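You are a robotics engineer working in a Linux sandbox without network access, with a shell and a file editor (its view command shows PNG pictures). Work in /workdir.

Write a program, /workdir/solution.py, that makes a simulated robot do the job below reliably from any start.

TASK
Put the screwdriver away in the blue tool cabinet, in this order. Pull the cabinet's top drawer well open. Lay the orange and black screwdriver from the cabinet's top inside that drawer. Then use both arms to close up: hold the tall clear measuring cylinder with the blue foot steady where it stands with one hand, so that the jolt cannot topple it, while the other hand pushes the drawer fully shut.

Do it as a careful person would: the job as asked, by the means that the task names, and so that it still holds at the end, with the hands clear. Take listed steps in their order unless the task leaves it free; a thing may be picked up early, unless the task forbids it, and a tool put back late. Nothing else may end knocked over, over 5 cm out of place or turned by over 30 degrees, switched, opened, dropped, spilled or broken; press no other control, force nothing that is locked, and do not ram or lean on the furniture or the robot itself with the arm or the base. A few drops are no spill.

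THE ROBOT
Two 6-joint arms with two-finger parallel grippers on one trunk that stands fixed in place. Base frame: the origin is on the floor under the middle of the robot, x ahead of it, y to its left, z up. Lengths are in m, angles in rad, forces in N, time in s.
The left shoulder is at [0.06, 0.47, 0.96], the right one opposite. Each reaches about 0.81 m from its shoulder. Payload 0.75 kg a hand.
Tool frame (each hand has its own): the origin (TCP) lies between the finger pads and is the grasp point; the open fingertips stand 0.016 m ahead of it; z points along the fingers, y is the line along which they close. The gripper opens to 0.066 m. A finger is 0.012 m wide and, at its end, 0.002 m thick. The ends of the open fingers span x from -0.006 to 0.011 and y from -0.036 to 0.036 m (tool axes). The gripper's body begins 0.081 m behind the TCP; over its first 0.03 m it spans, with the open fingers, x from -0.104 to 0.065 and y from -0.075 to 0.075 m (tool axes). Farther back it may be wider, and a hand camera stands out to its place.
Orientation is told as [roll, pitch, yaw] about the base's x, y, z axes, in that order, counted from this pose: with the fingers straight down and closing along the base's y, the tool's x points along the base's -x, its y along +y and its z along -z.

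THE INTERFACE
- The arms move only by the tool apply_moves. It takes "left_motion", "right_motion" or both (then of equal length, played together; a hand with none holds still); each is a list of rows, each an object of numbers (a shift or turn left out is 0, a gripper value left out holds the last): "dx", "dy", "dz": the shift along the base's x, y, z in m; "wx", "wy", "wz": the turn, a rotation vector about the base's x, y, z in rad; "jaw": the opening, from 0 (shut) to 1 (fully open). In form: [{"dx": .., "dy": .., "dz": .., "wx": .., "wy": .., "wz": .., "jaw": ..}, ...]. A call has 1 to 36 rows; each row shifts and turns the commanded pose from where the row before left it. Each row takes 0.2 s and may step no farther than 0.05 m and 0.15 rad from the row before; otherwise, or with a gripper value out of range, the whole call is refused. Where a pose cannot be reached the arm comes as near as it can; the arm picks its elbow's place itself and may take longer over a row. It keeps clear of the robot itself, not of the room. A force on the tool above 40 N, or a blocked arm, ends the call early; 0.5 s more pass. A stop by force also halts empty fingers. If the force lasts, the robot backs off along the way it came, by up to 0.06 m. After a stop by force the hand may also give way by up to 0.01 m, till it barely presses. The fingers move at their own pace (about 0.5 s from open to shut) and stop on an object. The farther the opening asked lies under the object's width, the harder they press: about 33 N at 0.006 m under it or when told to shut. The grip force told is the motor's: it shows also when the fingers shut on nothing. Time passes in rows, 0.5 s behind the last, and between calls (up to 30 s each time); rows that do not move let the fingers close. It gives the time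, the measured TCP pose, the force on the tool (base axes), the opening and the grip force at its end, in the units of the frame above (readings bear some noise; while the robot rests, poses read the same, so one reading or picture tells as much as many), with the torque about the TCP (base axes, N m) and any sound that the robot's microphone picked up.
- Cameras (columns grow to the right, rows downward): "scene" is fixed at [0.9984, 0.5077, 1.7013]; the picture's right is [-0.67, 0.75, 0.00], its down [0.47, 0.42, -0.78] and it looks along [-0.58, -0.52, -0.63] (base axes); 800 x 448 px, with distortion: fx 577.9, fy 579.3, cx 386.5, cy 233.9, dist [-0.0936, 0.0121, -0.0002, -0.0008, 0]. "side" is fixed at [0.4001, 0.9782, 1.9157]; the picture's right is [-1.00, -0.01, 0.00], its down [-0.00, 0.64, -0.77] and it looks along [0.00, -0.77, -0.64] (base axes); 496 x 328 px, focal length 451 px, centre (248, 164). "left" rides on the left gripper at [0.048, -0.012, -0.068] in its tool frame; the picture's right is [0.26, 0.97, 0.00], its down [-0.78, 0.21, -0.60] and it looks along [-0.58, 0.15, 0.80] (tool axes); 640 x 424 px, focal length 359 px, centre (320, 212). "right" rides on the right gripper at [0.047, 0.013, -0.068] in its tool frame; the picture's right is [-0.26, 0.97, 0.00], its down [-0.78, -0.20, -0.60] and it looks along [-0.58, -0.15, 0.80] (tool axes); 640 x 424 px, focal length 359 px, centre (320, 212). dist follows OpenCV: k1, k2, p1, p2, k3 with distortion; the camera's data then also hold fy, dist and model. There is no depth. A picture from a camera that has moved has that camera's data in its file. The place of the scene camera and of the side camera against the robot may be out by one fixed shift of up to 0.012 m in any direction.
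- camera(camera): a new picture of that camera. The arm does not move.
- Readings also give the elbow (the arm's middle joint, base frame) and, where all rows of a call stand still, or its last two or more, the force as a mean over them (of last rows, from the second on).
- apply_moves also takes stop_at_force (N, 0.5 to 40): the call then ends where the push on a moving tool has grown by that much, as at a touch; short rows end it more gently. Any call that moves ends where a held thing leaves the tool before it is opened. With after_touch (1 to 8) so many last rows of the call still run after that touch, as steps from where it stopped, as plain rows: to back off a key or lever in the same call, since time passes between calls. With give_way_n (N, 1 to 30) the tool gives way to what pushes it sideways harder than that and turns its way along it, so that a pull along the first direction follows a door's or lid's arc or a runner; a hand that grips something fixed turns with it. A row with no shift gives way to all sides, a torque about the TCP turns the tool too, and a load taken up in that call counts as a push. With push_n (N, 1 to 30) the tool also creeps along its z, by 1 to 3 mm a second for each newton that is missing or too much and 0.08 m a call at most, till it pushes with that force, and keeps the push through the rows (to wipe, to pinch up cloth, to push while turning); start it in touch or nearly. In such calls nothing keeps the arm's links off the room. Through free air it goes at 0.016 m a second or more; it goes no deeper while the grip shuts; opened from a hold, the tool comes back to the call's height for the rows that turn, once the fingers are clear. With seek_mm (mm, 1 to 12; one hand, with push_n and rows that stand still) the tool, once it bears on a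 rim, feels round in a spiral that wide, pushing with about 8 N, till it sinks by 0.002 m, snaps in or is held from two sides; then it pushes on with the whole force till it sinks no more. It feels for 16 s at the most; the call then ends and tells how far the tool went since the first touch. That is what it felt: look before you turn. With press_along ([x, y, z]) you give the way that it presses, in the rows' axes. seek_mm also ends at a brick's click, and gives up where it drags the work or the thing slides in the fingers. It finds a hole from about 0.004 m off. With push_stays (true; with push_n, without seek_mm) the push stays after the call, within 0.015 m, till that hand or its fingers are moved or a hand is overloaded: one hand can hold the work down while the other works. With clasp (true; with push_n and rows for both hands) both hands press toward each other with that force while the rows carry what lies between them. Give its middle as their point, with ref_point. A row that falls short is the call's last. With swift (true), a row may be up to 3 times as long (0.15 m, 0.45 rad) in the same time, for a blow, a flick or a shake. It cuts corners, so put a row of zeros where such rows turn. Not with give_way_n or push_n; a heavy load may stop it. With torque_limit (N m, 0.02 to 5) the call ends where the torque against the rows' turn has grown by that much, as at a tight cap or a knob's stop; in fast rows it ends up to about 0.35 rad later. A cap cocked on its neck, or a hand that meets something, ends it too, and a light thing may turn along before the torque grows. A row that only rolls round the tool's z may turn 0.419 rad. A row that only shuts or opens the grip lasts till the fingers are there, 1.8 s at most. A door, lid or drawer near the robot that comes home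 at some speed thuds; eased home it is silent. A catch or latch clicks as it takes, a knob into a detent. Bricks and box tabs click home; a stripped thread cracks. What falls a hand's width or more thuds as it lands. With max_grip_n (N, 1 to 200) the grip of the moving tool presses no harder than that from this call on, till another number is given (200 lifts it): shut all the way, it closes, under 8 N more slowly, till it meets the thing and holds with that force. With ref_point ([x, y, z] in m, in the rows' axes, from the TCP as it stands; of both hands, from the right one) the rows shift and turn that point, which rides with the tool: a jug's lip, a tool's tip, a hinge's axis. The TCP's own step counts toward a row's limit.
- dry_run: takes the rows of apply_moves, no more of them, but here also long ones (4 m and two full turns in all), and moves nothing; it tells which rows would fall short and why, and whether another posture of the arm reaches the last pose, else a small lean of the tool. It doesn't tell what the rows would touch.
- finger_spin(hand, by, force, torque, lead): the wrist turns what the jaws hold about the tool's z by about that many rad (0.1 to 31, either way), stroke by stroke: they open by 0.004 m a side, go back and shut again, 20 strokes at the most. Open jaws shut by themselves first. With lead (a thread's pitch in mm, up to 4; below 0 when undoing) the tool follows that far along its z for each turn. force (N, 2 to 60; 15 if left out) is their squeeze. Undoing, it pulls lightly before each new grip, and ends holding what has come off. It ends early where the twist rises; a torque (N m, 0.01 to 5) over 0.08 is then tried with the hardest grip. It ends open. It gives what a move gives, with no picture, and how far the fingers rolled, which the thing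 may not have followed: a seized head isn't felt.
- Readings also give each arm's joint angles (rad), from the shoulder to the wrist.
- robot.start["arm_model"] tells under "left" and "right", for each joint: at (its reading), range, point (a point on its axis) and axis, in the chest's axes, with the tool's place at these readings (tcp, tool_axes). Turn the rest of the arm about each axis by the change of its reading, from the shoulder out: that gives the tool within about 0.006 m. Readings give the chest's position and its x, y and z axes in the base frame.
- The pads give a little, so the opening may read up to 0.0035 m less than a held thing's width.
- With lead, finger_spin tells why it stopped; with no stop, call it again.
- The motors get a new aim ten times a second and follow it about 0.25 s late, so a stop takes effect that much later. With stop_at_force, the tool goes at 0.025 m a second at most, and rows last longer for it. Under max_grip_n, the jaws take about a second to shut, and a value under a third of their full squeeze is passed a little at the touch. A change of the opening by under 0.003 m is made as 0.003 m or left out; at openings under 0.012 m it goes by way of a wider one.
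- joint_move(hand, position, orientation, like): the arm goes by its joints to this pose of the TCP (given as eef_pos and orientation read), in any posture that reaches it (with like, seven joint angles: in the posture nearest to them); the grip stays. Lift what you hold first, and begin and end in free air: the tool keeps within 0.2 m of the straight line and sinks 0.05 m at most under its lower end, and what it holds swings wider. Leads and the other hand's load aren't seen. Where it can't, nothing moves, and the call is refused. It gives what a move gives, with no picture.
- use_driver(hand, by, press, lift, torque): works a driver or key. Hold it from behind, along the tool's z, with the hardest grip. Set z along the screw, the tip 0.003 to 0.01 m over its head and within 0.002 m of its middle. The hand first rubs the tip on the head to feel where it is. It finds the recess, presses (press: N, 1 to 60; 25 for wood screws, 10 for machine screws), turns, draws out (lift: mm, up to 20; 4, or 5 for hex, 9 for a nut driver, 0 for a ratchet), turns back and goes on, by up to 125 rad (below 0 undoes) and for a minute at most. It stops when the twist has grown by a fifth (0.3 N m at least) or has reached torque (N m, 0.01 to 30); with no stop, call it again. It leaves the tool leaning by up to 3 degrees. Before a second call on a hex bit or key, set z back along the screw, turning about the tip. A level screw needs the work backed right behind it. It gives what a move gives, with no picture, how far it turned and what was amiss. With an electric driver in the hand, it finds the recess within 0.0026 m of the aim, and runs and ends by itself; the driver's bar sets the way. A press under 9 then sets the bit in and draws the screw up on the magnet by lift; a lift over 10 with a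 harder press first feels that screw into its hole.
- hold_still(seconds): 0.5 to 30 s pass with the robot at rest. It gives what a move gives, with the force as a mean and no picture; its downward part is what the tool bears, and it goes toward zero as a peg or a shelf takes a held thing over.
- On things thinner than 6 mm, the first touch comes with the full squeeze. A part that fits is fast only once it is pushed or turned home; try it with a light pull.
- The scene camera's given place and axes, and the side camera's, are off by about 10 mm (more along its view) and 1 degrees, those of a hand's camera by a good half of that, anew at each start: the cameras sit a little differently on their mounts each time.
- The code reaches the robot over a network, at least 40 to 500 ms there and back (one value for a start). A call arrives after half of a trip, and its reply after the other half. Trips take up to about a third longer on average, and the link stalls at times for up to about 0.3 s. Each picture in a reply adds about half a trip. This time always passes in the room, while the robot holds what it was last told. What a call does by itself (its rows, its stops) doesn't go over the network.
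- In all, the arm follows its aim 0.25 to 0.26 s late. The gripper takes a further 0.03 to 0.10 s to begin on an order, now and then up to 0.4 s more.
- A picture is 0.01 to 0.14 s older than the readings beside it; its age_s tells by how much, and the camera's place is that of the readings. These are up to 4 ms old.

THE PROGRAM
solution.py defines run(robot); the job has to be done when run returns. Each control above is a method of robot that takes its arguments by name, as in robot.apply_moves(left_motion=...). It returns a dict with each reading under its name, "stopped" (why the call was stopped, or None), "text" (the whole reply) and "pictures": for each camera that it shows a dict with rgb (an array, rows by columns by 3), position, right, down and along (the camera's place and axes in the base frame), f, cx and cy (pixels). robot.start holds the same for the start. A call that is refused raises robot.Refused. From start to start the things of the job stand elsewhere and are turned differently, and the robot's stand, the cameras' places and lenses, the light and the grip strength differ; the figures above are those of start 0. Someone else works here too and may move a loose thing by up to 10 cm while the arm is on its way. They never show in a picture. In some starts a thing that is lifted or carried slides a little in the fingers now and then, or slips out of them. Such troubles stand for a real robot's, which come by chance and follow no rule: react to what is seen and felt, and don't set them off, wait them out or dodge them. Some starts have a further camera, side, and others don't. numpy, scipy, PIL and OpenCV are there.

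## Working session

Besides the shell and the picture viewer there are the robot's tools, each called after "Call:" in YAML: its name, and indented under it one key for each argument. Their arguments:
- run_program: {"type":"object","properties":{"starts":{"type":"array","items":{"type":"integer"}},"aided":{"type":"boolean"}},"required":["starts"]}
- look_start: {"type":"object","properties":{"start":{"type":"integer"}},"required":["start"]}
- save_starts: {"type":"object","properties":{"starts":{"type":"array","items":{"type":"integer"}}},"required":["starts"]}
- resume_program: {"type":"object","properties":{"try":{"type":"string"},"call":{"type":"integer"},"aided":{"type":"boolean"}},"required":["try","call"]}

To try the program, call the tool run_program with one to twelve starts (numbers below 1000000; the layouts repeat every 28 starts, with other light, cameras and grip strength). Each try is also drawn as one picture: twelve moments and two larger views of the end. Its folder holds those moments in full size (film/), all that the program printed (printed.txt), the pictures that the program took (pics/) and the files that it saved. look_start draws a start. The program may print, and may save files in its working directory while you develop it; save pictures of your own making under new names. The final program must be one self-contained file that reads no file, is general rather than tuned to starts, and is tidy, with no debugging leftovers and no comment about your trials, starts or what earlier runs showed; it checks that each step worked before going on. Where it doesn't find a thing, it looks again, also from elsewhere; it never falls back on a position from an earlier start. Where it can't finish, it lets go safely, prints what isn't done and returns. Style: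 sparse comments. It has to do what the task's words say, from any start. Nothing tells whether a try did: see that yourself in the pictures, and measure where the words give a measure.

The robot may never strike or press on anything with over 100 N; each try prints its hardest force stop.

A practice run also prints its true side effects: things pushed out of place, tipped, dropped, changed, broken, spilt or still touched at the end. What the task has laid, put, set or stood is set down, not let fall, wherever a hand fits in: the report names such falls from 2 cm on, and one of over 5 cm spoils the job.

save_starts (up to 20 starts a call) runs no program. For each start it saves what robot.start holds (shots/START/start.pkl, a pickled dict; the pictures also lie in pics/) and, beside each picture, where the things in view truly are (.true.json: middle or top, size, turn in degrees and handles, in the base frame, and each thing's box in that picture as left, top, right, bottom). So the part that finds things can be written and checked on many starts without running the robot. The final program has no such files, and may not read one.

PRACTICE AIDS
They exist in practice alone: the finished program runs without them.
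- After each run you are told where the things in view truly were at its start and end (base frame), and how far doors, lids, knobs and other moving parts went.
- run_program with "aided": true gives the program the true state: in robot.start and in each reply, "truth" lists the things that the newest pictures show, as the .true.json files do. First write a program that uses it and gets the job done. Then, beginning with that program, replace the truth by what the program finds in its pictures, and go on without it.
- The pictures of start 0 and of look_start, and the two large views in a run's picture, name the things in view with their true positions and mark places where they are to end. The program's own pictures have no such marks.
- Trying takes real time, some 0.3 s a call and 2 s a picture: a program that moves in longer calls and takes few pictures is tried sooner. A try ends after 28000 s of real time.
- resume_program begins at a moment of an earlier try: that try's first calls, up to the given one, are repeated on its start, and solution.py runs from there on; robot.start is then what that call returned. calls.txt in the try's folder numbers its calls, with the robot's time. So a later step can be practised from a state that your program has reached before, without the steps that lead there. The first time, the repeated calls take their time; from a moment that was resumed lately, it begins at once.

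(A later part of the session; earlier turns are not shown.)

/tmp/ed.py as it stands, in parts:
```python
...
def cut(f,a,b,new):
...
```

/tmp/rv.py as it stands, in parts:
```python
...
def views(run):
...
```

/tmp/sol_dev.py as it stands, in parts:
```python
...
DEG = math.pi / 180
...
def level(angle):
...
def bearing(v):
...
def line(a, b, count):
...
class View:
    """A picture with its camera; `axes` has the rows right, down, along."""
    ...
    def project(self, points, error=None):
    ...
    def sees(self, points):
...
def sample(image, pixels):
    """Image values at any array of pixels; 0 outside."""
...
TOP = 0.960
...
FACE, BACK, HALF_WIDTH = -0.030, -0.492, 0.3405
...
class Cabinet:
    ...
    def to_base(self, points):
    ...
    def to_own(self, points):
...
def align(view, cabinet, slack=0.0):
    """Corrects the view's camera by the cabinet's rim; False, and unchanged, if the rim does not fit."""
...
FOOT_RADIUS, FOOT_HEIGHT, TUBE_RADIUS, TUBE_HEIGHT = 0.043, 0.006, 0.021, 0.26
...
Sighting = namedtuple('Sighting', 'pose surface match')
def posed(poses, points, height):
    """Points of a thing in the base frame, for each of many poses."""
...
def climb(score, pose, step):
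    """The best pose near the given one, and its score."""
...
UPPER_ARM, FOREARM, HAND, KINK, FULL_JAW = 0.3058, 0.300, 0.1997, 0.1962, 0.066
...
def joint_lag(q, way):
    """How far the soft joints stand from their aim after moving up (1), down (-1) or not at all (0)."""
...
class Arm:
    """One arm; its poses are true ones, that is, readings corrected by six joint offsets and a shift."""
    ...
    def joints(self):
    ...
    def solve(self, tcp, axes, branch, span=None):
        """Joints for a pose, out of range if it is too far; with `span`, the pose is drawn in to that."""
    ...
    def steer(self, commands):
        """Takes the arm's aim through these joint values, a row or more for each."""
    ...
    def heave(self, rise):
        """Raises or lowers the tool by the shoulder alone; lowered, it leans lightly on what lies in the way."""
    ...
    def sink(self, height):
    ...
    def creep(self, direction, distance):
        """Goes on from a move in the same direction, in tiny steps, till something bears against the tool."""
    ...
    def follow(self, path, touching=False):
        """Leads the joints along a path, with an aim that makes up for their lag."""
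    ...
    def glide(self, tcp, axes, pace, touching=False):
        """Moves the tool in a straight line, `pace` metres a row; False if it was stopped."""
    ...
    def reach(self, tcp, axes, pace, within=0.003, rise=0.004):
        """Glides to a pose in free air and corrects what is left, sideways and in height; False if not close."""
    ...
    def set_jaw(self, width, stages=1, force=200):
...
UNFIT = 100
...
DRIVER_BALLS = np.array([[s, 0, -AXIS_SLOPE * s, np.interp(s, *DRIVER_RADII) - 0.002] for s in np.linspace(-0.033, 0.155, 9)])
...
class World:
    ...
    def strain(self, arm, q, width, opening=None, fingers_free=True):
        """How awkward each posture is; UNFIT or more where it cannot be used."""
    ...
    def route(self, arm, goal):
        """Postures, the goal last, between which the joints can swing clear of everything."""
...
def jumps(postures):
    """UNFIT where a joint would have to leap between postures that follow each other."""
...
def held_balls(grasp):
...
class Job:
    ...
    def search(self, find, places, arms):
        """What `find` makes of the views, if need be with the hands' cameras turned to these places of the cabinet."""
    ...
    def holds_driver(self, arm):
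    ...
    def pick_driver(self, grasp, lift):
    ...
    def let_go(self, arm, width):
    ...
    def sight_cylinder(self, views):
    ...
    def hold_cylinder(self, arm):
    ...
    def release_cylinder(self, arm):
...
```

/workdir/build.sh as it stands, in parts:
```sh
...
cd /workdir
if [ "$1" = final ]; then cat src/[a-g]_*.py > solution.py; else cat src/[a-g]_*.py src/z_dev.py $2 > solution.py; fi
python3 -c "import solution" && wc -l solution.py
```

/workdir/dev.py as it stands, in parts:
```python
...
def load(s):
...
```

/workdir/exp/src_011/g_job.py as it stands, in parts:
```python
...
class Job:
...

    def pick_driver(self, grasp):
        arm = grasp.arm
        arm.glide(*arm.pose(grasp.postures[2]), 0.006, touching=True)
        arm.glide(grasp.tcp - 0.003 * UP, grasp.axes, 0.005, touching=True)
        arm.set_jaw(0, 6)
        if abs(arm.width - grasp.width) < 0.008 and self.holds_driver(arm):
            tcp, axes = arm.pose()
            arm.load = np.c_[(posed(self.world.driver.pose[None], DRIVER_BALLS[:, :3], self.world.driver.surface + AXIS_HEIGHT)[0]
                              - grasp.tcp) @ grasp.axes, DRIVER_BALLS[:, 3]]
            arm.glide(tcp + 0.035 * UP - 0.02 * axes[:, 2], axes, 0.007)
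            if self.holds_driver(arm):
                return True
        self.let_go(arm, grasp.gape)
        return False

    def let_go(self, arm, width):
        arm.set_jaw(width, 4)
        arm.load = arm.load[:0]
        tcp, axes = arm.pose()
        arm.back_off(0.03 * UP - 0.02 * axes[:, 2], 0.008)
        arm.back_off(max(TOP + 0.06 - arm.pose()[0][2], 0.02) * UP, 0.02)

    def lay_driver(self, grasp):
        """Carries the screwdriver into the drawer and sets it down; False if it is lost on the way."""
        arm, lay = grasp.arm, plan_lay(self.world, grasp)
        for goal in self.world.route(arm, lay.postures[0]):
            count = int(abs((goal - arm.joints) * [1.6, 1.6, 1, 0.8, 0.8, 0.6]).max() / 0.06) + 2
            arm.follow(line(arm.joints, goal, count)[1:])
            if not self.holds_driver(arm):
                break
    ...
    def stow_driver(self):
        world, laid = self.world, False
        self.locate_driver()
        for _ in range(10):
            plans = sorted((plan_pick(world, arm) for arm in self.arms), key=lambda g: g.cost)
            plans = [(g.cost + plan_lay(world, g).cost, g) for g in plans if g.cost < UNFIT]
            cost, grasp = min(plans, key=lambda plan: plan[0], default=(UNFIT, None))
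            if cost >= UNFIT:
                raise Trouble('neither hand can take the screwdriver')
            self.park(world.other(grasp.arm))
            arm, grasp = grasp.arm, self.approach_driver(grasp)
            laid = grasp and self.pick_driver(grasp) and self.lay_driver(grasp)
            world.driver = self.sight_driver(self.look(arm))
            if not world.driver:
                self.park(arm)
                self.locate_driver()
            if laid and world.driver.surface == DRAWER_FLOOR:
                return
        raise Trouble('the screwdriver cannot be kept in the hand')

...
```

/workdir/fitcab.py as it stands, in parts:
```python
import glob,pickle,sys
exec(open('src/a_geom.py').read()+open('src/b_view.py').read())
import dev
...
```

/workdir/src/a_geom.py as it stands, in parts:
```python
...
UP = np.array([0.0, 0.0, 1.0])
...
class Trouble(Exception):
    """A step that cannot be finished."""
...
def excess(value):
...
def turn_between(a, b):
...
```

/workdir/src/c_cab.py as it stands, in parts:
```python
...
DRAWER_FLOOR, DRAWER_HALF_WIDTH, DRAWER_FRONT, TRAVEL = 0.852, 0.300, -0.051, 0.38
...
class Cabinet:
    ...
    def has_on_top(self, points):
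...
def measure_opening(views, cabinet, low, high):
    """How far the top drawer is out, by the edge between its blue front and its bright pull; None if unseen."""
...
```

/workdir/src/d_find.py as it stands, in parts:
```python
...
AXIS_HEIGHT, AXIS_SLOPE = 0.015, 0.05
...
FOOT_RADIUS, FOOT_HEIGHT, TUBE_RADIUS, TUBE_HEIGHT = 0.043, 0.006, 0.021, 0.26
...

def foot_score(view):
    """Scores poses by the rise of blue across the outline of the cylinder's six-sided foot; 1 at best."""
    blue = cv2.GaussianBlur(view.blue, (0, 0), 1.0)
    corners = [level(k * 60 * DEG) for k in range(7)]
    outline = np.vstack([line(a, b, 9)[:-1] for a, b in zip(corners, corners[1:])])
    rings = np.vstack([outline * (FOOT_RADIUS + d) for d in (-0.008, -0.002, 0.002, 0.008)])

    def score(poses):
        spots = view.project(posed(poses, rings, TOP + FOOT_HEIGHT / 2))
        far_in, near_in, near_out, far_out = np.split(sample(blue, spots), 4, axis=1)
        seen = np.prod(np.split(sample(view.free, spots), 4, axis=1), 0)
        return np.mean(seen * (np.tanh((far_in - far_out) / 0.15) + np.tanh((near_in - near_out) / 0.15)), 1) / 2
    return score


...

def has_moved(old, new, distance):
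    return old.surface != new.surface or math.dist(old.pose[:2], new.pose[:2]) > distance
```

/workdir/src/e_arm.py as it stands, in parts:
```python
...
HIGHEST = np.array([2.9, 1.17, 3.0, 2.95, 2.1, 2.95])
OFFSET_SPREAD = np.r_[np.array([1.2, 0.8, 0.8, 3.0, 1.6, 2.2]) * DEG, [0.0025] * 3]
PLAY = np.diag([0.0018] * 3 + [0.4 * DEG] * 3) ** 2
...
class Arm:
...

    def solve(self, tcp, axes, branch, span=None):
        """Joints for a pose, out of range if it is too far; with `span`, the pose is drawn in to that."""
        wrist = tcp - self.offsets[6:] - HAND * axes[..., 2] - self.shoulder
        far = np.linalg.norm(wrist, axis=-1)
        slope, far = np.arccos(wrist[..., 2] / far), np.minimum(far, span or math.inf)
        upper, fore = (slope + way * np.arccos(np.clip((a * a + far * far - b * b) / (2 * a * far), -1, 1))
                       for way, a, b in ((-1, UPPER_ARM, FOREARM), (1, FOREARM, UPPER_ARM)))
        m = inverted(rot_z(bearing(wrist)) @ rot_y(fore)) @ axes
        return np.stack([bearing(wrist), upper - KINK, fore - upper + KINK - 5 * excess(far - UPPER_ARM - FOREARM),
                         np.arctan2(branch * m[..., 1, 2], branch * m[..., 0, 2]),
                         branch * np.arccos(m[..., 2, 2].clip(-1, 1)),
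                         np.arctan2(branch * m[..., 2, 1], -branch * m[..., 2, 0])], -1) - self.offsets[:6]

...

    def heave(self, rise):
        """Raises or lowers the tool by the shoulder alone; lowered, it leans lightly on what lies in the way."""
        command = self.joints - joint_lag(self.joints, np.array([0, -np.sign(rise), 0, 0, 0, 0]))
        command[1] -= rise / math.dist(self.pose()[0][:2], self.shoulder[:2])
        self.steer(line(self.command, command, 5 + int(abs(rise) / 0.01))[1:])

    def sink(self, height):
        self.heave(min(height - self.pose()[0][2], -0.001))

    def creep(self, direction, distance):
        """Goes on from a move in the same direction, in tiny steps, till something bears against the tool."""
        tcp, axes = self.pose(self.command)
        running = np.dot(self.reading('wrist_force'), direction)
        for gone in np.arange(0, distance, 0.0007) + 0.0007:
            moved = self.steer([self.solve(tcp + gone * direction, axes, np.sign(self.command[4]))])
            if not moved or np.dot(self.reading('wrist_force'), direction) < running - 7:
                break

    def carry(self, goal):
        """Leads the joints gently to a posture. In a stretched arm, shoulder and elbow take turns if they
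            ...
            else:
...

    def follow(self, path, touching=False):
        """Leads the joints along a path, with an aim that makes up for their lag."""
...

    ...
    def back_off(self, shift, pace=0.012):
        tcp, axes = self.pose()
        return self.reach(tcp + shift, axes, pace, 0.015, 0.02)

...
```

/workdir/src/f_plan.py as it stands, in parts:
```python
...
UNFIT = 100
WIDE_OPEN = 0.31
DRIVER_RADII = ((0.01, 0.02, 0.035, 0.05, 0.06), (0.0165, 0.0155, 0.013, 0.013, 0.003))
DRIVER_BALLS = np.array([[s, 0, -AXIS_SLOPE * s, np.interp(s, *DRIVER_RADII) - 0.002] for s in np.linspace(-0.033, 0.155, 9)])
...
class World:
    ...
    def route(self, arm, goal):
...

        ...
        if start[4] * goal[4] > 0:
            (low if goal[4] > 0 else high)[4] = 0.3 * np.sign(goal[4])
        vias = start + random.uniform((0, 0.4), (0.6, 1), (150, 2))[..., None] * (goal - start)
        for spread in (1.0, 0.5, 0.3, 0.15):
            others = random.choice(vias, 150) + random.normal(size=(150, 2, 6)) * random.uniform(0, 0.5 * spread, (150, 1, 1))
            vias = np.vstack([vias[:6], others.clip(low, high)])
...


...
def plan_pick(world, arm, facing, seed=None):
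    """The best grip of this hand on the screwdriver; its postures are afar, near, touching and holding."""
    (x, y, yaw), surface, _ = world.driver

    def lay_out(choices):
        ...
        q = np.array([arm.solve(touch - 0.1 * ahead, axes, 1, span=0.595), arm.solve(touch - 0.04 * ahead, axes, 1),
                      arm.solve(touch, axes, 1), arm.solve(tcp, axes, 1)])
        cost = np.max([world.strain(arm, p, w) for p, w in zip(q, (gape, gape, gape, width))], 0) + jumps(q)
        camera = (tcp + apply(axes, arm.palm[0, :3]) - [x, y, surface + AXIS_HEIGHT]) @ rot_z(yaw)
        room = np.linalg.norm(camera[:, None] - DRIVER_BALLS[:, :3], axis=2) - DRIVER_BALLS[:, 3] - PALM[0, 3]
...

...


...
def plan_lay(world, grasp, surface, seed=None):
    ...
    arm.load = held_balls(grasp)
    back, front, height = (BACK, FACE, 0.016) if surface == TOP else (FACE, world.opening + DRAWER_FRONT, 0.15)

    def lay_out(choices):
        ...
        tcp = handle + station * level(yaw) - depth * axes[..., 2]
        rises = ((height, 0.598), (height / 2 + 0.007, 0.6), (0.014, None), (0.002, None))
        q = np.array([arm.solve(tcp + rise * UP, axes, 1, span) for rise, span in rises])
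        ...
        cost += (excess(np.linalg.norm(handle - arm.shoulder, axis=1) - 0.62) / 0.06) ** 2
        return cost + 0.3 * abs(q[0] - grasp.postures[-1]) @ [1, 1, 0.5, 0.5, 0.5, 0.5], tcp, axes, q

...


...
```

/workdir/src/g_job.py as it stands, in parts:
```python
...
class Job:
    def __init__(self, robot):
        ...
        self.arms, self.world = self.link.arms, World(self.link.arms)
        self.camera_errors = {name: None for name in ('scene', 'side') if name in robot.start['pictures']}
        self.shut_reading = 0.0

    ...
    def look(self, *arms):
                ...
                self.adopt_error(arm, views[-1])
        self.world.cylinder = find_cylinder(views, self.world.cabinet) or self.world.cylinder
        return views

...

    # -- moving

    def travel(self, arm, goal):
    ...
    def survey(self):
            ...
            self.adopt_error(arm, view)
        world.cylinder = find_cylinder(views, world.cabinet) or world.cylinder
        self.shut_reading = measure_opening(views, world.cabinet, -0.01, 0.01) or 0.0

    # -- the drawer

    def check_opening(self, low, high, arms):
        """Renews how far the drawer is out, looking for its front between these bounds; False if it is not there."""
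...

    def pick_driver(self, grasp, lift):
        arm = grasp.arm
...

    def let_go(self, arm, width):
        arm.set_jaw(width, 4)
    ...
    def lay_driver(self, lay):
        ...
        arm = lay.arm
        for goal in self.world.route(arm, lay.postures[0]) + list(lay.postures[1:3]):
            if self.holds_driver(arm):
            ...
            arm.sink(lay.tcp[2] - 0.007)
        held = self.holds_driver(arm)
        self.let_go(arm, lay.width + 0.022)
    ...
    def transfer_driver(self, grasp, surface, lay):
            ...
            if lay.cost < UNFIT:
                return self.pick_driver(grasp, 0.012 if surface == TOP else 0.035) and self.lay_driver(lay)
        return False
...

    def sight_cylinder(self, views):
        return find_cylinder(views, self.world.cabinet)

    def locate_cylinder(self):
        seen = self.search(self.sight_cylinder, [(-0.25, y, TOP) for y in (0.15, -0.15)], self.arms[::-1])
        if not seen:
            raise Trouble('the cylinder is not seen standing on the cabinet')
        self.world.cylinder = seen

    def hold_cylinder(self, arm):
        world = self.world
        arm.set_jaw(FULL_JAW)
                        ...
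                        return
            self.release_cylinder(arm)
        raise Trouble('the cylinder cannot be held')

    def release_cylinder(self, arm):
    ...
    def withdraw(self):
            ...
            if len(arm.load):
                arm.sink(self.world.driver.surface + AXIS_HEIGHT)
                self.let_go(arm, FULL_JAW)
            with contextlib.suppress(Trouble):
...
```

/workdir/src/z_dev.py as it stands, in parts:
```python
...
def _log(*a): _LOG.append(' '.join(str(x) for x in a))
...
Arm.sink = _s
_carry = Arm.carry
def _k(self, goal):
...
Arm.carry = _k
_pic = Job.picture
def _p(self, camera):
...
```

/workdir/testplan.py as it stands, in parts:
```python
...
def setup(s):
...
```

View /workdir/pics/z.png

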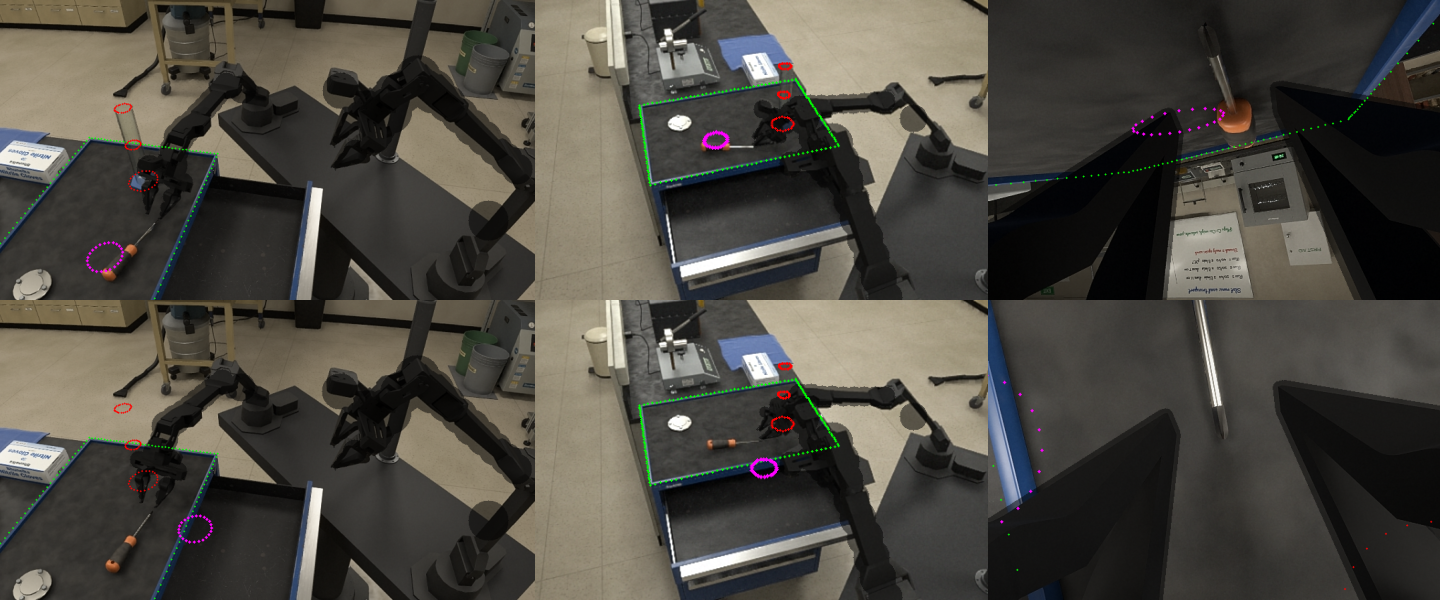

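```bash
cd /workdir && cat > /tmp/t15.py <<'EOF'
exec(open('/tmp/rv.py').read()); import dev
def looks(run):
    tags,get,cab=views(run); groups=[]
    for t in tags[6:]:
        if 'scene' in t: groups.append([])
        groups[-1].append(t)
    return [tags[2:6]]+groups,get,cab
def runs(): return sorted(glob.glob('runs/01[0-3]_*'))
if __name__=='__main__':
    import time
    exec(open('/tmp/foot.py').read())
    R=[]
    for run in runs():
        groups,get,cab=looks(run); d,T=dev.load(int(run.split('start')[1])%28); h,a,u=dev.cab(T)
        true=cab.to_base(Cabinet(*h[:2],bearing(a)).to_own(T['cy']['centre']))[:2]
        for g in groups:
            gone='013_start136' in run and int(g[0][:3])>102
            vs=[get(t) for t in g]
            for name,sub in (('all',vs),('noside',[v for v in vs if 'side' not in v.tag])):
                s=find_cylinder(sub,cab)
                err=s and math.dist(s.pose[:2],true)*1000
                R.append((run[5:],g[0],name,s.match if s else None,999 if gone and s else err))
    pickle.dump(R,open('/tmp/foot.pkl','wb'))
    good=[r for r in R if r[3] is not None and r[4]<20]; bad=[r for r in R if r[3] is not None and r[4]>=20]
    print(len(R),'none',sum(r[3] is None for r in R),'good',len(good),'bad',len(bad))
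    print('good match',np.percentile([r[3] for r in good],[0,2,5,10,25,50,75]),'err',np.percentile([r[4] for r in good],[50,90,99,100]))
    for r in sorted(bad,key=lambda r:-r[3])[:12]: print(r)
    print([ (r[0],r[1],r[2],round(r[3],2),round(r[4])) for r in good if r[4]>8][:20])
EOF
cat > /tmp/foot.py <<'EOF'
def foot_score(view, mat):
    """Scores poses by the rise of blue across the outline of the cylinder's six-sided foot; 1 at best, below 0 on bare mat."""
    shown = view.project(mat)[view.sees(mat)]
    blue = cv2.GaussianBlur(np.maximum(view.blue, float(np.median(sample(view.blue, shown))) - 0.02 if len(shown) else 0), (0, 0), 1.0)
    corners = [level(k * 60 * DEG) for k in range(7)]
    outline = np.vstack([line(a, b, 9)[:-1] for a, b in zip(corners, corners[1:])])
    rings = np.vstack([outline * (FOOT_RADIUS + d) for d in (-0.008, -0.002, 0.002, 0.008)])

    def score(poses):
        spots = view.project(posed(poses, rings, TOP + FOOT_HEIGHT / 2))
        far_in, near_in, near_out, far_out = np.split(sample(blue, spots), 4, axis=1)
        seen = np.prod(np.split(sample(view.free, spots), 4, axis=1), 0)
        return np.mean(seen * (np.tanh((far_in - far_out) / 0.12) + np.tanh((near_in - near_out) / 0.12) - 0.5), 1) / 1.5
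    return score


def find_cylinder(views, cabinet):
    grid = np.stack(np.meshgrid(np.arange(BACK + 0.04, FACE - 0.035, 0.01), np.arange(-0.3, 0.305, 0.01), [TOP]), -1)
    grid = cabinet.to_base(grid.reshape(-1, 3))
    scores = [foot_score(view, grid) for view in views]
    around = grid + 0.025 * level(np.arange(6) * 60 * DEG)[:, None]
    grid = grid[np.any([np.sum(sample(view.blue, view.project(around)) > 0.07, 0) >= 2 for view in views], 0)]
    if not len(grid):
        return None

    def total(poses):
        return sum(view.weight * score(poses) for view, score in zip(views, scores))

    starts = np.vstack([grid * [1, 1, 0] + [0, 0, yaw * DEG] for yaw in (0, 20, 40)])
    fits = [climb(total, start, 0.004) for start in starts[np.argsort(-total(starts))[:3]]]
    pose = max(fits, key=lambda fit: fit[1])[0]
    match = sum(score(pose[None])[0] for score in scores)
    return Sighting(pose, TOP, match) if match > -9 else None
EOF
time python3 /tmp/t15.py
```

```text
458 none 8 good 436 bad 14
good match [0.    0.121 0.264 0.366 0.534 0.792 1.318] err [ 3.107  6.74  13.215 17.303]
('013_start136', '104_scene', 'all', np.float32(0.20544012), 999)
('013_start136', '136_scene', 'all', np.float32(0.20490803), 999)
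('013_start136', '159_scene', 'all', np.float32(0.20025386), 999)
('012_start114', '036_scene', 'noside', np.float32(0.039375365), 39.74168002003538)
('013_start136', '098_scene', 'noside', np.float32(2.0200387e-06), 455.647302050968)
('011_start14', '064_scene', 'noside', np.float32(0.0), 34.68207557222232)
('011_start14', '068_scene', 'noside', np.float32(0.0), 39.170347534407995)
('011_start14', '088_scene', 'noside', np.float32(0.0), 33.36694346435513)
('011_start10', '030_scene', 'noside', np.float32(-0.17812099), 567.7308850535142)
('013_start136', '108_scene', 'all', np.float32(-0.30881643), 999)
('013_start136', '132_scene', 'all', np.float32(-0.31601843), 999)
('013_start136', '153_scene', 'all', np.float32(-0.32398272), 999)
[('011_start14', '034_scene', 'noside', np.float32(0.03), 13), ('011_start14', '038_scene', 'noside', np.float32(0.0), 14), ('011_start14', '044_scene', 'noside', np.float32(0.01), 10), ('011_start14', '048_scene', 'noside', np.float32(0.0), 10), ('011_start14', '084_scene', 'noside', np.float32(0.01), 17), ('011_start16', '064_scene', 'all', np.float32(1.29), 10), ('011_start16', '064_scene', 'noside', np.float32(1.3), 9), ('011_start16', '068_scene', 'all', np.float32(1.27), 9), ('011_start16', '068_scene', 'noside', np.float32(1.28), 10), ('011_start2', '023_scene', 'all', np.float32(0.48), 8), ('011_start2', '023_scene', 'noside', np.float32(0.44), 8), ('011_start2', '025_scene', 'all', np.float32(0.49), 8), ('011_start2', '025_scene', 'noside', np.float32(0.44), 8), ('011_start2', '030_scene', 'noside', np.float32(0.41), 8), ('011_start2', '034_scene', 'noside', np.float32(0.45), 9), ('011_start2', '045_scene', 'noside', np.float32(0.45), 8), ('011_start2', '053_scene', 'noside', np.float32(0.45), 8), ('011_start2', '058_scene', 'noside',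 np.float32(0.45), 8), ('011_start2', '071_scene', 'noside', np.float32(0.45), 8), ('011_start2', '080_scene', 'noside', np.float32(0.45), 8)]
real	0m43.654s
user	0m42.699s
sys	0m1.106s
```

```bash
cd /workdir && cat > /tmp/t16.py <<'EOF'
exec(open('/tmp/t15.py').read().split("if __name__")[0])
src=open('/tmp/foot.py').read()
S=[]
for s in range(40):
    d,T=dev.load(s); h,a,u=dev.cab(T); tc=Cabinet(*h[:2],bearing(a))
    for c in('scene','side'):
        v=View(d['pictures'][c]); align(v,tc); S.append((v.error,s,c))
for floor,scale in (('- 0.02','0.12'),('+ 0.03','0.1'),('+ 0.05','0.08')):
    exec(src.replace('- 0.02',floor).replace('0.12',scale)); good=[];bad=[]
    for e,s,c in S:
        d,T=dev.load(s); h,a,u=dev.cab(T); tc=Cabinet(*h[:2],bearing(a)); true=np.array(T['cy']['centre'][:2])
        v=View(d['pictures'][c]); v.error=e
        f=find_cylinder([v],tc); good.append((f.match if f and math.dist(f.pose[:2],true)<.02 else -1,s,c,math.dist(f.pose[:2],true)*1e3 if f else 0))
        p=v.project(np.r_[true,TOP]); cv2.circle(v.free,(int(p[0]),int(p[1])),45 if c=='scene' else 28,0,-1)
        f=find_cylinder([v],tc); bad.append((f.match if f else -1,s,c))
    for c in('scene','side'):
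        print(floor,c,'true',np.percentile([g[0] for g in good if g[2]==c],[0,5,10,25,50]),'err',np.percentile([g[3] for g in good if g[2]==c and g[0]>0],[50,90,100]),'false',np.percentile([g[0] for g in bad if g[2]==c],[50,90,95,100]))
    print([(round(float(g[0]),2),g[1],g[2]) for g in sorted(good)[:8]])
EOF
python3 /tmp/t16.py
```

```text
- 0.02 scene true [0.213 0.455 0.492 0.529 0.607] err [1.881 3.122 7.109] false [0. 0. 0. 0.]
- 0.02 side true [0.173 0.269 0.38  0.423 0.518] err [ 2.628  5.76  16.67 ] false [0.    0.    0.    0.103]
[(0.17, 30, 'side'), (0.21, 16, 'side'), (0.21, 6, 'scene'), (0.27, 10, 'side'), (0.38, 7, 'side'), (0.38, 29, 'side'), (0.39, 19, 'side'), (0.4, 8, 'side')]
+ 0.03 scene true [0.262 0.499 0.559 0.596 0.672] err [1.687 2.99  7.047] false [0. 0. 0. 0.]
+ 0.03 side true [0.208 0.333 0.442 0.493 0.587] err [ 2.766  5.839 16.67 ] false [0.    0.    0.    0.097]
[(0.21, 16, 'side'), (0.22, 30, 'side'), (0.26, 6, 'scene'), (0.34, 10, 'side'), (0.4, 7, 'side'), (0.45, 29, 'side'), (0.46, 19, 'side'), (0.46, 33, 'side')]
+ 0.05 scene true [0.32  0.55  0.636 0.671 0.743] err [1.665 2.967 8.171] false [0. 0. 0. 0.]
+ 0.05 side true [0.226 0.409 0.516 0.574 0.665] err [ 2.774  5.948 16.67 ] false [0.    0.    0.    0.103]
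[(0.23, 16, 'side'), (0.28, 30, 'side'), (0.32, 6, 'scene'), (0.42, 10, 'side'), (0.43, 7, 'side'), (0.52, 2, 'scene'), (0.53, 29, 'side'), (0.53, 19, 'side')]
```

```bash
cd /workdir && sed -i 's/- 0.02/+ 0.05/; s/0\.12/0.08/g' /tmp/foot.py && python3 /tmp/t15.py | cut -c1-900; cat > /tmp/t17.py <<'EOF'
import sys; sys.path.insert(0,'/workdir')
from testplan import *
out=[]
for s in range(28):
    w,arms=setup(s); p=posed(w.driver.pose[None],DRIVER_BALLS[:,:3],0)[0,:,:2]
    out.append(np.linalg.norm(p-w.cylinder.pose[:2],axis=1).min())
print(np.array(out))
EOF
python3 /tmp/t17.py; cat /tmp/t4.py
```

```text
458 none 8 good 436 bad 14
good match [0.    0.127 0.315 0.454 0.651 0.992 1.536] err [ 2.873  6.445 14.208 18.402]
('013_start136', '104_scene', 'all', np.float32(0.24930054), 999)
('013_start136', '159_scene', 'all', np.float32(0.24209656), 999)
('013_start136', '136_scene', 'all', np.float32(0.24188906), 999)
('012_start114', '036_scene', 'noside', np.float32(0.032354683), 41.22501386414079)
('011_start14', '064_scene', 'noside', np.float32(0.0), 34.68207557222232)
('011_start14', '068_scene', 'noside', np.float32(0.0), 39.170347534407995)
('011_start14', '088_scene', 'noside', np.float32(0.0), 33.36694346435513)
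('013_start136', '098_scene', 'noside', np.float32(0.0), 485.21332125370407)
('011_start10', '030_scene', 'noside', np.float32(-0.18814741), 567.792284760007)
('013_start136', '108_scene', 'all', np.float32(-0.33333334), 999)
('013_start136', '126_scene', 'all', np.float32(-0.33333334), 999)
('013_start136', '132_scene', 'all', np.float32(-0.33333334), 999)
[('011_start14', '034_scene', 'noside', np.float32(0.03), 13), ('011_start14', '038_scene', 'noside', np.float32(0.0), 14), ('011_start14', '048_scene', 'noside', np.float32(0.0), 10), ('011_start14', '084_scene', 'noside', np.float32(0.0), 18), ('011_start16', '064_scene', 'all', np.float32(1.44), 9), ('011_start16', '064_scene', 'noside', np.float32(1.45), 9), ('011_start16', '068_scene', 'all', np.float32(1.41), 9), ('011_start16', '068_scene', 'noside', np.float32(1.43), 9), ('011_start2', '115_scene', 'noside', np.float32(0.53), 10), ('012_start115', '121_scene', 'all', np.float32(1.66), 10), ('012_start115', '121_scene', 'noside', np.float32(1.13), 13), ('012_start115', '125_scene', 'all', np.float32(1.25), 14), ('012_start115', '125_scene', 'noside', np.float32(1.02), 15), ('012_start115', '148_scene', 'all', np.float32(1.05), 8), ('012_start115', '148_scene', 'noside', np.float32
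[0.1  0.22 0.24 0.28 0.2  0.13 0.23 0.13 0.2  0.12 0.18 0.11 0.18 0.1  0.19 0.19 0.23 0.32 0.23 0.2  0.12 0.16 0.09 0.16 0.17 0.1  0.11 0.16]
import sys; sys.path.insert(0,'/tmp'); sys.path.insert(0,'/workdir')
from t1 import *
r=np.random.default_rng(0); n=bad=shift=0
for s in range(28):
    w,arms=setup(s); w.opening=WIDE_OPEN; p=w.driver.pose.copy(); k=0
    while k<8:
        q=p+np.r_[r.uniform(.06,.1)*level(r.uniform(0,6.3))[:2],r.normal()*.05]
        pts=np.r_[q[:2],0]+np.linspace(BUTT,TIP,10)[:,None]*level(q[2]); o=w.cabinet.to_own(pts)
        if o[:,0].max()>FACE-.02 or abs(o[:,1]).max()>.31 or np.linalg.norm(pts[:,:2]-w.cylinder.pose[:2],axis=1).min()<.065: continue
        k+=1; n+=1; w.driver=Sighting(q,TOP,1); ok,out=go(w); shift+='top' in out
        if not ok or 'top' in out: print(s,w.cabinet.to_own([*q[:2],0])[:2],o[-1,:2],f'{min(math.dist(x[:2],a.shoulder[:2]) for a in arms for x in pts):.2f}',out)
        bad+=not ok
print(n,bad,shift)
```

```bash
cd /workdir && cat > /tmp/e2.py <<'EOF'
exec(open('/tmp/ed.py').read())
G,V,C,F='src/a_geom.py','src/b_view.py','src/c_cab.py','src/d_find.py'
cut(F,'def foot_score(view):','def has_moved(','''def foot_score(view, mat):
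    """Scores poses by the rise of blue across the outline of the cylinder's six-sided foot; 1 at best, below 0 on bare mat."""
    tints = sample(view.blue, view.project(mat)[view.sees(mat)])
    blue = cv2.GaussianBlur(np.maximum(view.blue, float(np.median(tints)) + 0.05 if len(tints) else 0.05), (0, 0), 1.0)
    corners = [level(k * 60 * DEG) for k in range(7)]
    outline = np.vstack([line(a, b, 9)[:-1] for a, b in zip(corners, corners[1:])])
    rings = np.vstack([outline * (FOOT_RADIUS + d) for d in (-0.008, -0.002, 0.002, 0.008)])

    def score(poses):
        spots = view.project(posed(poses, rings, TOP + FOOT_HEIGHT / 2))
        far_in, near_in, near_out, far_out = np.split(sample(blue, spots), 4, axis=1)
        seen = np.prod(np.split(sample(view.free, spots), 4, axis=1), 0)
        return np.mean(seen * (np.tanh((far_in - far_out) / 0.08) + np.tanh((near_in - near_out) / 0.08) - 0.5), 1) / 1.5
    return score


def find_cylinder(views, cabinet, known=None):
    """The cylinder's foot on the cabinet's top, or None; away from its known place it has to show clearly."""
    grid = np.stack(np.meshgrid(np.arange(BACK + 0.04, FACE - 0.035, 0.01), np.arange(-0.3, 0.305, 0.01), [TOP]), -1)
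    grid = cabinet.to_base(grid.reshape(-1, 3))
    scores = [foot_score(view, grid) for view in views]
    around = grid + 0.025 * level(np.arange(6) * 60 * DEG)[:, None]
    grid = grid[np.any([np.sum(sample(view.blue, view.project(around)) > 0.07, 0) >= 2 for view in views], 0)]
    if not len(grid):
        return None

    def total(poses):
        return sum(view.weight * score(poses) for view, score in zip(views, scores))

    starts = np.vstack([grid * [1, 1, 0] + [0, 0, yaw * DEG] for yaw in (0, 20, 40)])
    fits = [climb(total, start, 0.004) for start in starts[np.argsort(-total(starts))[:3]]]
    pose = max(fits, key=lambda fit: fit[1])[0]
    seen = Sighting(pose, TOP, sum(score(pose[None])[0] for score in scores))
    return seen if seen.match > (0.3 if known and not has_moved(known, seen, 0.13) else 0.5) else None


''')
sub(A,'''OFFSET_SPREAD =''','''BENT = 0.54  # with the wrist farther out, the joints' friction can read as the force at which the robot stops
OFFSET_SPREAD =''')
cut(A,'    def solve(self','        upper, fore = (slope','''    def solve(self, tcp, axes, branch, span=math.inf):
        """Joints for a pose, out of range if it is too far; the pose is drawn in till the wrist lies within `span`."""
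        wrist = tcp - self.offsets[6:] - HAND * axes[..., 2] - self.shoulder
        out = np.minimum(np.hypot(wrist[..., 0], wrist[..., 1]), np.sqrt(excess(span ** 2 - wrist[..., 2] ** 2)))
        slope, far = np.arctan2(out, wrist[..., 2]), np.hypot(out, wrist[..., 2])
''')
cut(A,'    def heave(self, rise):','    def creep(','''    def sink(self, height):
        """Lowers the tool to a height by the shoulder alone, leaning it lightly on what lies in the way."""
        tcp = self.pose()[0]
        command = self.joints - joint_lag(self.joints, np.array([0, 1, 0, 0, 0, 0]))
        command[1] += (tcp[2] - height) / math.dist(tcp[:2], self.shoulder[:2])
        self.steer(line(self.command, command, 5)[1:])

''')
cut(A,'    def carry(self, goal):','    def follow(','')
sub(A,'''        return self.reach(tcp + shift, axes, pace, 0.015, 0.02)''','''        return self.reach(*self.pose(self.solve(tcp + shift, axes, 1, span=0.59)), pace, 0.015, 0.02)''')

sub(P,'''            (low if goal[4] > 0 else high)[4] = 0.3 * np.sign(goal[4])
''','''            (low if goal[4] > 0 else high)[4] = 0.3 * np.sign(goal[4])
        if len(arm.load):
            low[2] = 1.1
''')
sub(P,'its postures are afar, near, touching and holding."""','its postures are afar, near, touching, holding and lifted."""')
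sub(P,'''                      arm.solve(touch, axes, 1), arm.solve(tcp, axes, 1)])
        cost = np.max([world.strain(arm, p, w) for p, w in zip(q, (gape, gape, gape, width))], 0) + jumps(q)
''','''                      arm.solve(touch, axes, 1), arm.solve(tcp, axes, 1), arm.solve(tcp + LIFT * UP, axes, 1, BENT)])
        cost = np.max([world.strain(arm, p, w) for p, w in zip(q, (gape, gape, gape, width, width))], 0) + jumps(q)
        lifted = posed(world.driver.pose + (arm.pose(q[-1])[0] - tcp) * [1, 1, 0], DRIVER_BALLS[:, :3], 0)[..., :2]
        cost += UNFIT * (np.linalg.norm(lifted - world.cylinder.pose[:2], axis=2).min(1) < TUBE_RADIUS + 0.02)
''')
sub(P,'WIDE_OPEN = 0.31\n','WIDE_OPEN, LIFT = 0.31, 0.03\n')
sub(P,'(BACK, FACE, 0.016) if surface == TOP','(BACK, FACE, LIFT) if surface == TOP')
sub(P,'''rises = ((height, 0.598), (height / 2 + 0.007, 0.6), (0.014, None), (0.002, None))''','''rises = ((height, BENT), (height / 2 + 0.007, BENT + 0.01), (0.014, math.inf), (0.002, math.inf))''')
sub(P,'''        return cost + 0.3 * abs(q[0] - grasp.postures[-1])''','''        cost += (excess(1.2 - q[-1, :, 2]) / 0.2) ** 2
        return cost + 0.3 * abs(q[0] - grasp.postures[-1])''')

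sub(J,'''        self.world.cylinder = find_cylinder(views, self.world.cabinet) or self.world.cylinder
        return views''','''        self.world.cylinder = self.sight_cylinder(views) or self.world.cylinder
        return views''')
cut(J,'    def sight_cylinder(self','    def hold_cylinder(','')
sub(J,'''    # -- moving
''','''    def sight_cylinder(self, views):
        return find_cylinder(views, self.world.cabinet, self.world.cylinder)

    def locate_cylinder(self):
        seen = self.search(self.sight_cylinder, [(-0.25, y, TOP) for y in (0.15, -0.15)], self.arms[::-1])
        if not seen:
            raise Trouble('the cylinder is not seen standing on the cabinet')
        self.world.cylinder = seen

    # -- moving
''')
sub(J,'''        world.cylinder = find_cylinder(views, world.cabinet) or world.cylinder
        self.shut_reading = measure_opening(views, world.cabinet, -0.01, 0.01) or 0.0
''','''        self.shut_reading = measure_opening(views, world.cabinet, -0.01, 0.01) or 0.0
        world.cylinder = self.sight_cylinder(views)
        if not world.cylinder:
            self.locate_cylinder()
''')
cut(J,'    def pick_driver(','    def let_go(','''    def pick_driver(self, grasp):
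        arm = grasp.arm
        if any(arm.glide(*arm.pose(grasp.postures[2]), 0.006, touching=True) for _ in range(2)):
            arm.sink(grasp.tcp[2] - 0.004)
            arm.set_jaw(0, 6)
            for _ in range(3):
                if arm.width > grasp.width + 0.0045:  # a finger may have caught the rim
                    arm.set_jaw(arm.width + 0.006)
                    tcp, axes = arm.pose()
                    arm.glide(tcp + 0.004 * UP, axes, 0.004)
                    arm.set_jaw(0, 2)
        if abs(arm.width - grasp.width) < 0.006 and self.holds_driver(arm):
            arm.load = held_balls(grasp)
            tcp, axes = arm.pose()
            if self.carry(arm, arm.solve(tcp + (LIFT + 0.005) * UP, axes, 1, BENT)):
                return True
        self.let_go(arm, grasp.gape)
        return False

    def carry(self, arm, goal):
        """Takes the loaded arm to a posture; False if the screwdriver is lost on the way."""
        for _ in range(8):
            (here, now), (there, then) = arm.pose(), arm.pose(goal)
            count = int(math.dist(here, there) / 0.03 + np.linalg.norm(turn_between(now, then)) / 0.15) + 4
            if arm.follow(line(arm.joints, goal, count)[1:]) or not self.holds_driver(arm):
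                return self.holds_driver(arm)
        raise Trouble(f'the {arm.name} arm is held up')

''')
cut(J,'        for goal in self.world.route(arm, lay.postures[0])','        held = self.holds_driver(arm)','''        if all(self.carry(arm, goal) for goal in self.world.route(arm, lay.postures[0]) + list(lay.postures[1:3])):
            arm.sink(lay.tcp[2] - 0.007)
''')
sub(J,'self.pick_driver(grasp, 0.012 if surface == TOP else 0.035)','self.pick_driver(grasp)')
sub(J,'''                arm.sink(self.world.driver.surface + AXIS_HEIGHT)
''','''                arm.sink((TOP if self.world.cabinet.has_on_top(arm.pose()[0]) else DRAWER_FLOOR) + AXIS_HEIGHT)
''')
sub(J,'''            self.release_cylinder(arm)
        raise Trouble('the cylinder cannot be held')''','''            self.release_cylinder(arm)
            self.locate_cylinder()
        raise Trouble('the cylinder cannot be held')''')
Z='src/z_dev.py'
cut(Z,'_carry = Arm.carry','_pic = Job.picture','''_carry = Job.carry
def _k(job, self, goal):
    r = _carry(job, self, goal); _log('        carry miss', ((self.pose()[0] - self.pose(goal)[0]) * 1000).round(1), 'dq', (self.joints - goal).round(3), 'q', self.joints.round(2)); return r
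Job.carry = _k
''')
EOF
python3 /tmp/e2.py && ./build.sh && sed -i "s/out+=f(g)+f' lay {l.cost:.1f}'/out+=f(g)+f' q {g.postures[3,2]:.2f} gap {w.gaps(g.arm,g.postures,g.gape)[1].min(1)*100} lay {l.cost:.1f} q {l.postures[:,2]}'/" /tmp/t1.py && python3 /tmp/t1.py
```

```text
1490 solution.py
 0 r  0.9 s -0.019 a -20 b  -4 f 0 d  4.5 q 0.89 gap [7.39 6.34 4.02 3.98 8.23] lay 0.2 q [1.14 1.06 1.13 1.15] 1.6s
 1 r  0.0 s 0.005 a   0 b   0 f 0 d  4.0 q 1.31 gap [11.49 11.52 11.54 11.54 11.54] lay 0.1 q [1.14 1.06 1.18 1.2 ] 1.7s
 2 r  3.7 s 0.075 a   7 b -40 f 3 d  4.9 q 0.78 gap [ 6.91  9.99 11.01 11.01  7.97] lay 1.2 q [1.14 1.06 1.13 1.15] 2.1s
 3 r  2.1 s -0.020 a -37 b  11 f 3 d  5.4 q 0.68 gap [13.63 14.33 14.93 14.79 16.73] lay 0.1 q [1.18 1.34 1.43 1.44] 1.5s
 4 r  1.1 s 0.016 a  42 b   4 f 3 d  5.7 q 0.68 gap [11.18 10.1   9.97  9.97 12.91] lay 0.4 q [1.14 1.2  1.29 1.3 ] 2.0s
 5 r  0.3 s 0.005 a  26 b   5 f 3 d  4.7 q 0.84 gap [4.87 5.48 6.24 6.24 6.48] lay 0.1 q [1.14 1.06 1.19 1.2 ] 1.7s
 6 r  1.1 s 0.016 a  37 b -14 f 0 d  4.3 q 0.74 gap [10.21 10.45 11.1  10.88  9.43] lay 0.2 q [1.18 1.34 1.43 1.44] 2.0s
 7 r  1.2 s 0.004 a -29 b -10 f 0 d  6.6 q 0.61 gap [3.42 3.71 4.51 4.51 3.21] lay 0.2 q [1.14 1.06 1.17 1.19] 2.0s
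 8 r  0.5 s 0.006 a  37 b   1 f 3 d  4.0 q 0.84 gap [11.26 12.64 13.91 13.91 12.09] lay 0.8 q [1.14 1.07 1.18 1.19] 2.2s
 9 l  4.6 s 0.075 a  11 b  41 f 0 d  7.8 q 0.69 gap [16.71 13.06 10.88 10.71 15.27] lay 0.2 q [1.14 1.12 1.26 1.27] 2.3s
10 r  4.8 s 0.075 a -17 b -45 f 3 d  3.7 q 0.58 gap [2.83 6.32 7.18 7.17 2.83] lay 0.4 q [1.14 1.07 1.2  1.22] 2.4s
11 r  0.9 s 0.005 a  37 b  17 f 0 d  4.1 q 0.80 gap [7.15 7.3  7.06 6.84 9.71] lay 0.2 q [1.14 1.26 1.36 1.37] 1.7s
12 r  2.4 s 0.014 a  36 b -30 f 0 d  7.6 q 0.62 gap [9.13 8.44 7.67 7.43 3.21] lay 1.1 q [1.14 1.06 1.14 1.16] 1.8s
13 r  0.8 s 0.005 a   0 b  21 f 3 d  6.2 q 0.87 gap [17.87 16.84 16.07 15.8  18.06] lay 0.3 q [1.14 1.06 1.18 1.2 ] 2.1s
14 r  4.2 s 0.075 a  33 b -39 f 0 d  4.5 q 0.67 gap [7.29 7.59 7.45 6.98 6.52] lay 0.7 q [1.14 1.06 1.17 1.18] 1.9s
15 r  0.5 s 0.005 a -36 b   3 f 0 d  4.7 q 0.79 gap [11.62 10.2   9.01  8.97  9.98] lay 1.2 q [1.14 1.06 1.08 1.09] 1.3s
16 l  0.7 s 0.005 a -27 b  16 f 3 d  4.2 q 0.80 gap [37.13 33.95 31.97 31.97 34.31] lay 0.2 q [1.14 1.31 1.42 1.43] 1.2s
17 l  1.0 s 0.005 a -36 b -19 f 3 d  4.4 q 0.80 gap [23.71 25.44 25.53 25.48 28.21] lay 0.2 q [1.14 1.3  1.4  1.41] 1.2s
18 r  0.2 s 0.005 a -21 b  -3 f 0 d  4.1 q 0.98 gap [13.24 13.07 13.11 13.11 14.46] lay 0.1 q [1.14 1.06 1.2  1.21] 1.6s
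19 r  0.2 s 0.005 a -22 b  -1 f 0 d  4.0 q 0.95 gap [ 9.18  9.61 10.07 10.07  9.98] lay 0.1 q [1.14 1.19 1.32 1.33] 1.1s
20 r  0.2 s 0.005 a   6 b   7 f 3 d  3.6 q 1.16 gap [15.72 15.81 15.45 15.35 16.26] lay 0.4 q [1.14 1.06 1.18 1.19] 1.4s
21 r  0.3 s 0.005 a -26 b   1 f 0 d  4.0 q 0.84 gap [5.83 5.29 5.31 5.31 4.63] lay 0.1 q [1.14 1.13 1.25 1.26] 1.2s
22 r  1.1 s 0.005 a  12 b -18 f 0 d  5.5 q 0.72 gap [6.13 5.1  4.33 4.33 3.2 ] lay 0.4 q [1.14 1.06 1.17 1.19] 1.2s
23 r  0.4 s 0.005 a  20 b  11 f 0 d  3.1 q 1.00 gap [12.31 12.75 12.67 12.59 14.5 ] lay 0.3 q [1.14 1.06 1.18 1.2 ] 1.4s
24 r  3.5 s 0.075 a  38 b  -2 f 3 d  8.1 q 0.67 gap [6.23 6.15 6.78 6.78 5.88] lay 0.6 q [1.14 1.12 1.22 1.24] 1.2s
25 r  0.7 s -0.005 a -11 b  -6 f 0 d  5.3 q 1.00 gap [6.27 5.08 3.88 3.83 7.06] lay 0.1 q [1.14 1.06 1.16 1.18] 1.3s
26 r  4.0 s 0.075 a  -4 b -44 f 3 d  4.1 q 0.75 gap [6.42 4.92 4.82 4.82 5.43] lay 1.6 q [1.14 1.06 1.13 1.15] 2.5s
27 r  0.1 s 0.005 a  21 b   1 f 3 d  4.1 q 0.98 gap [8.38 7.35 6.83 6.83 8.34] lay 0.3 q [1.14 1.06 1.17 1.19] 1.7s
```

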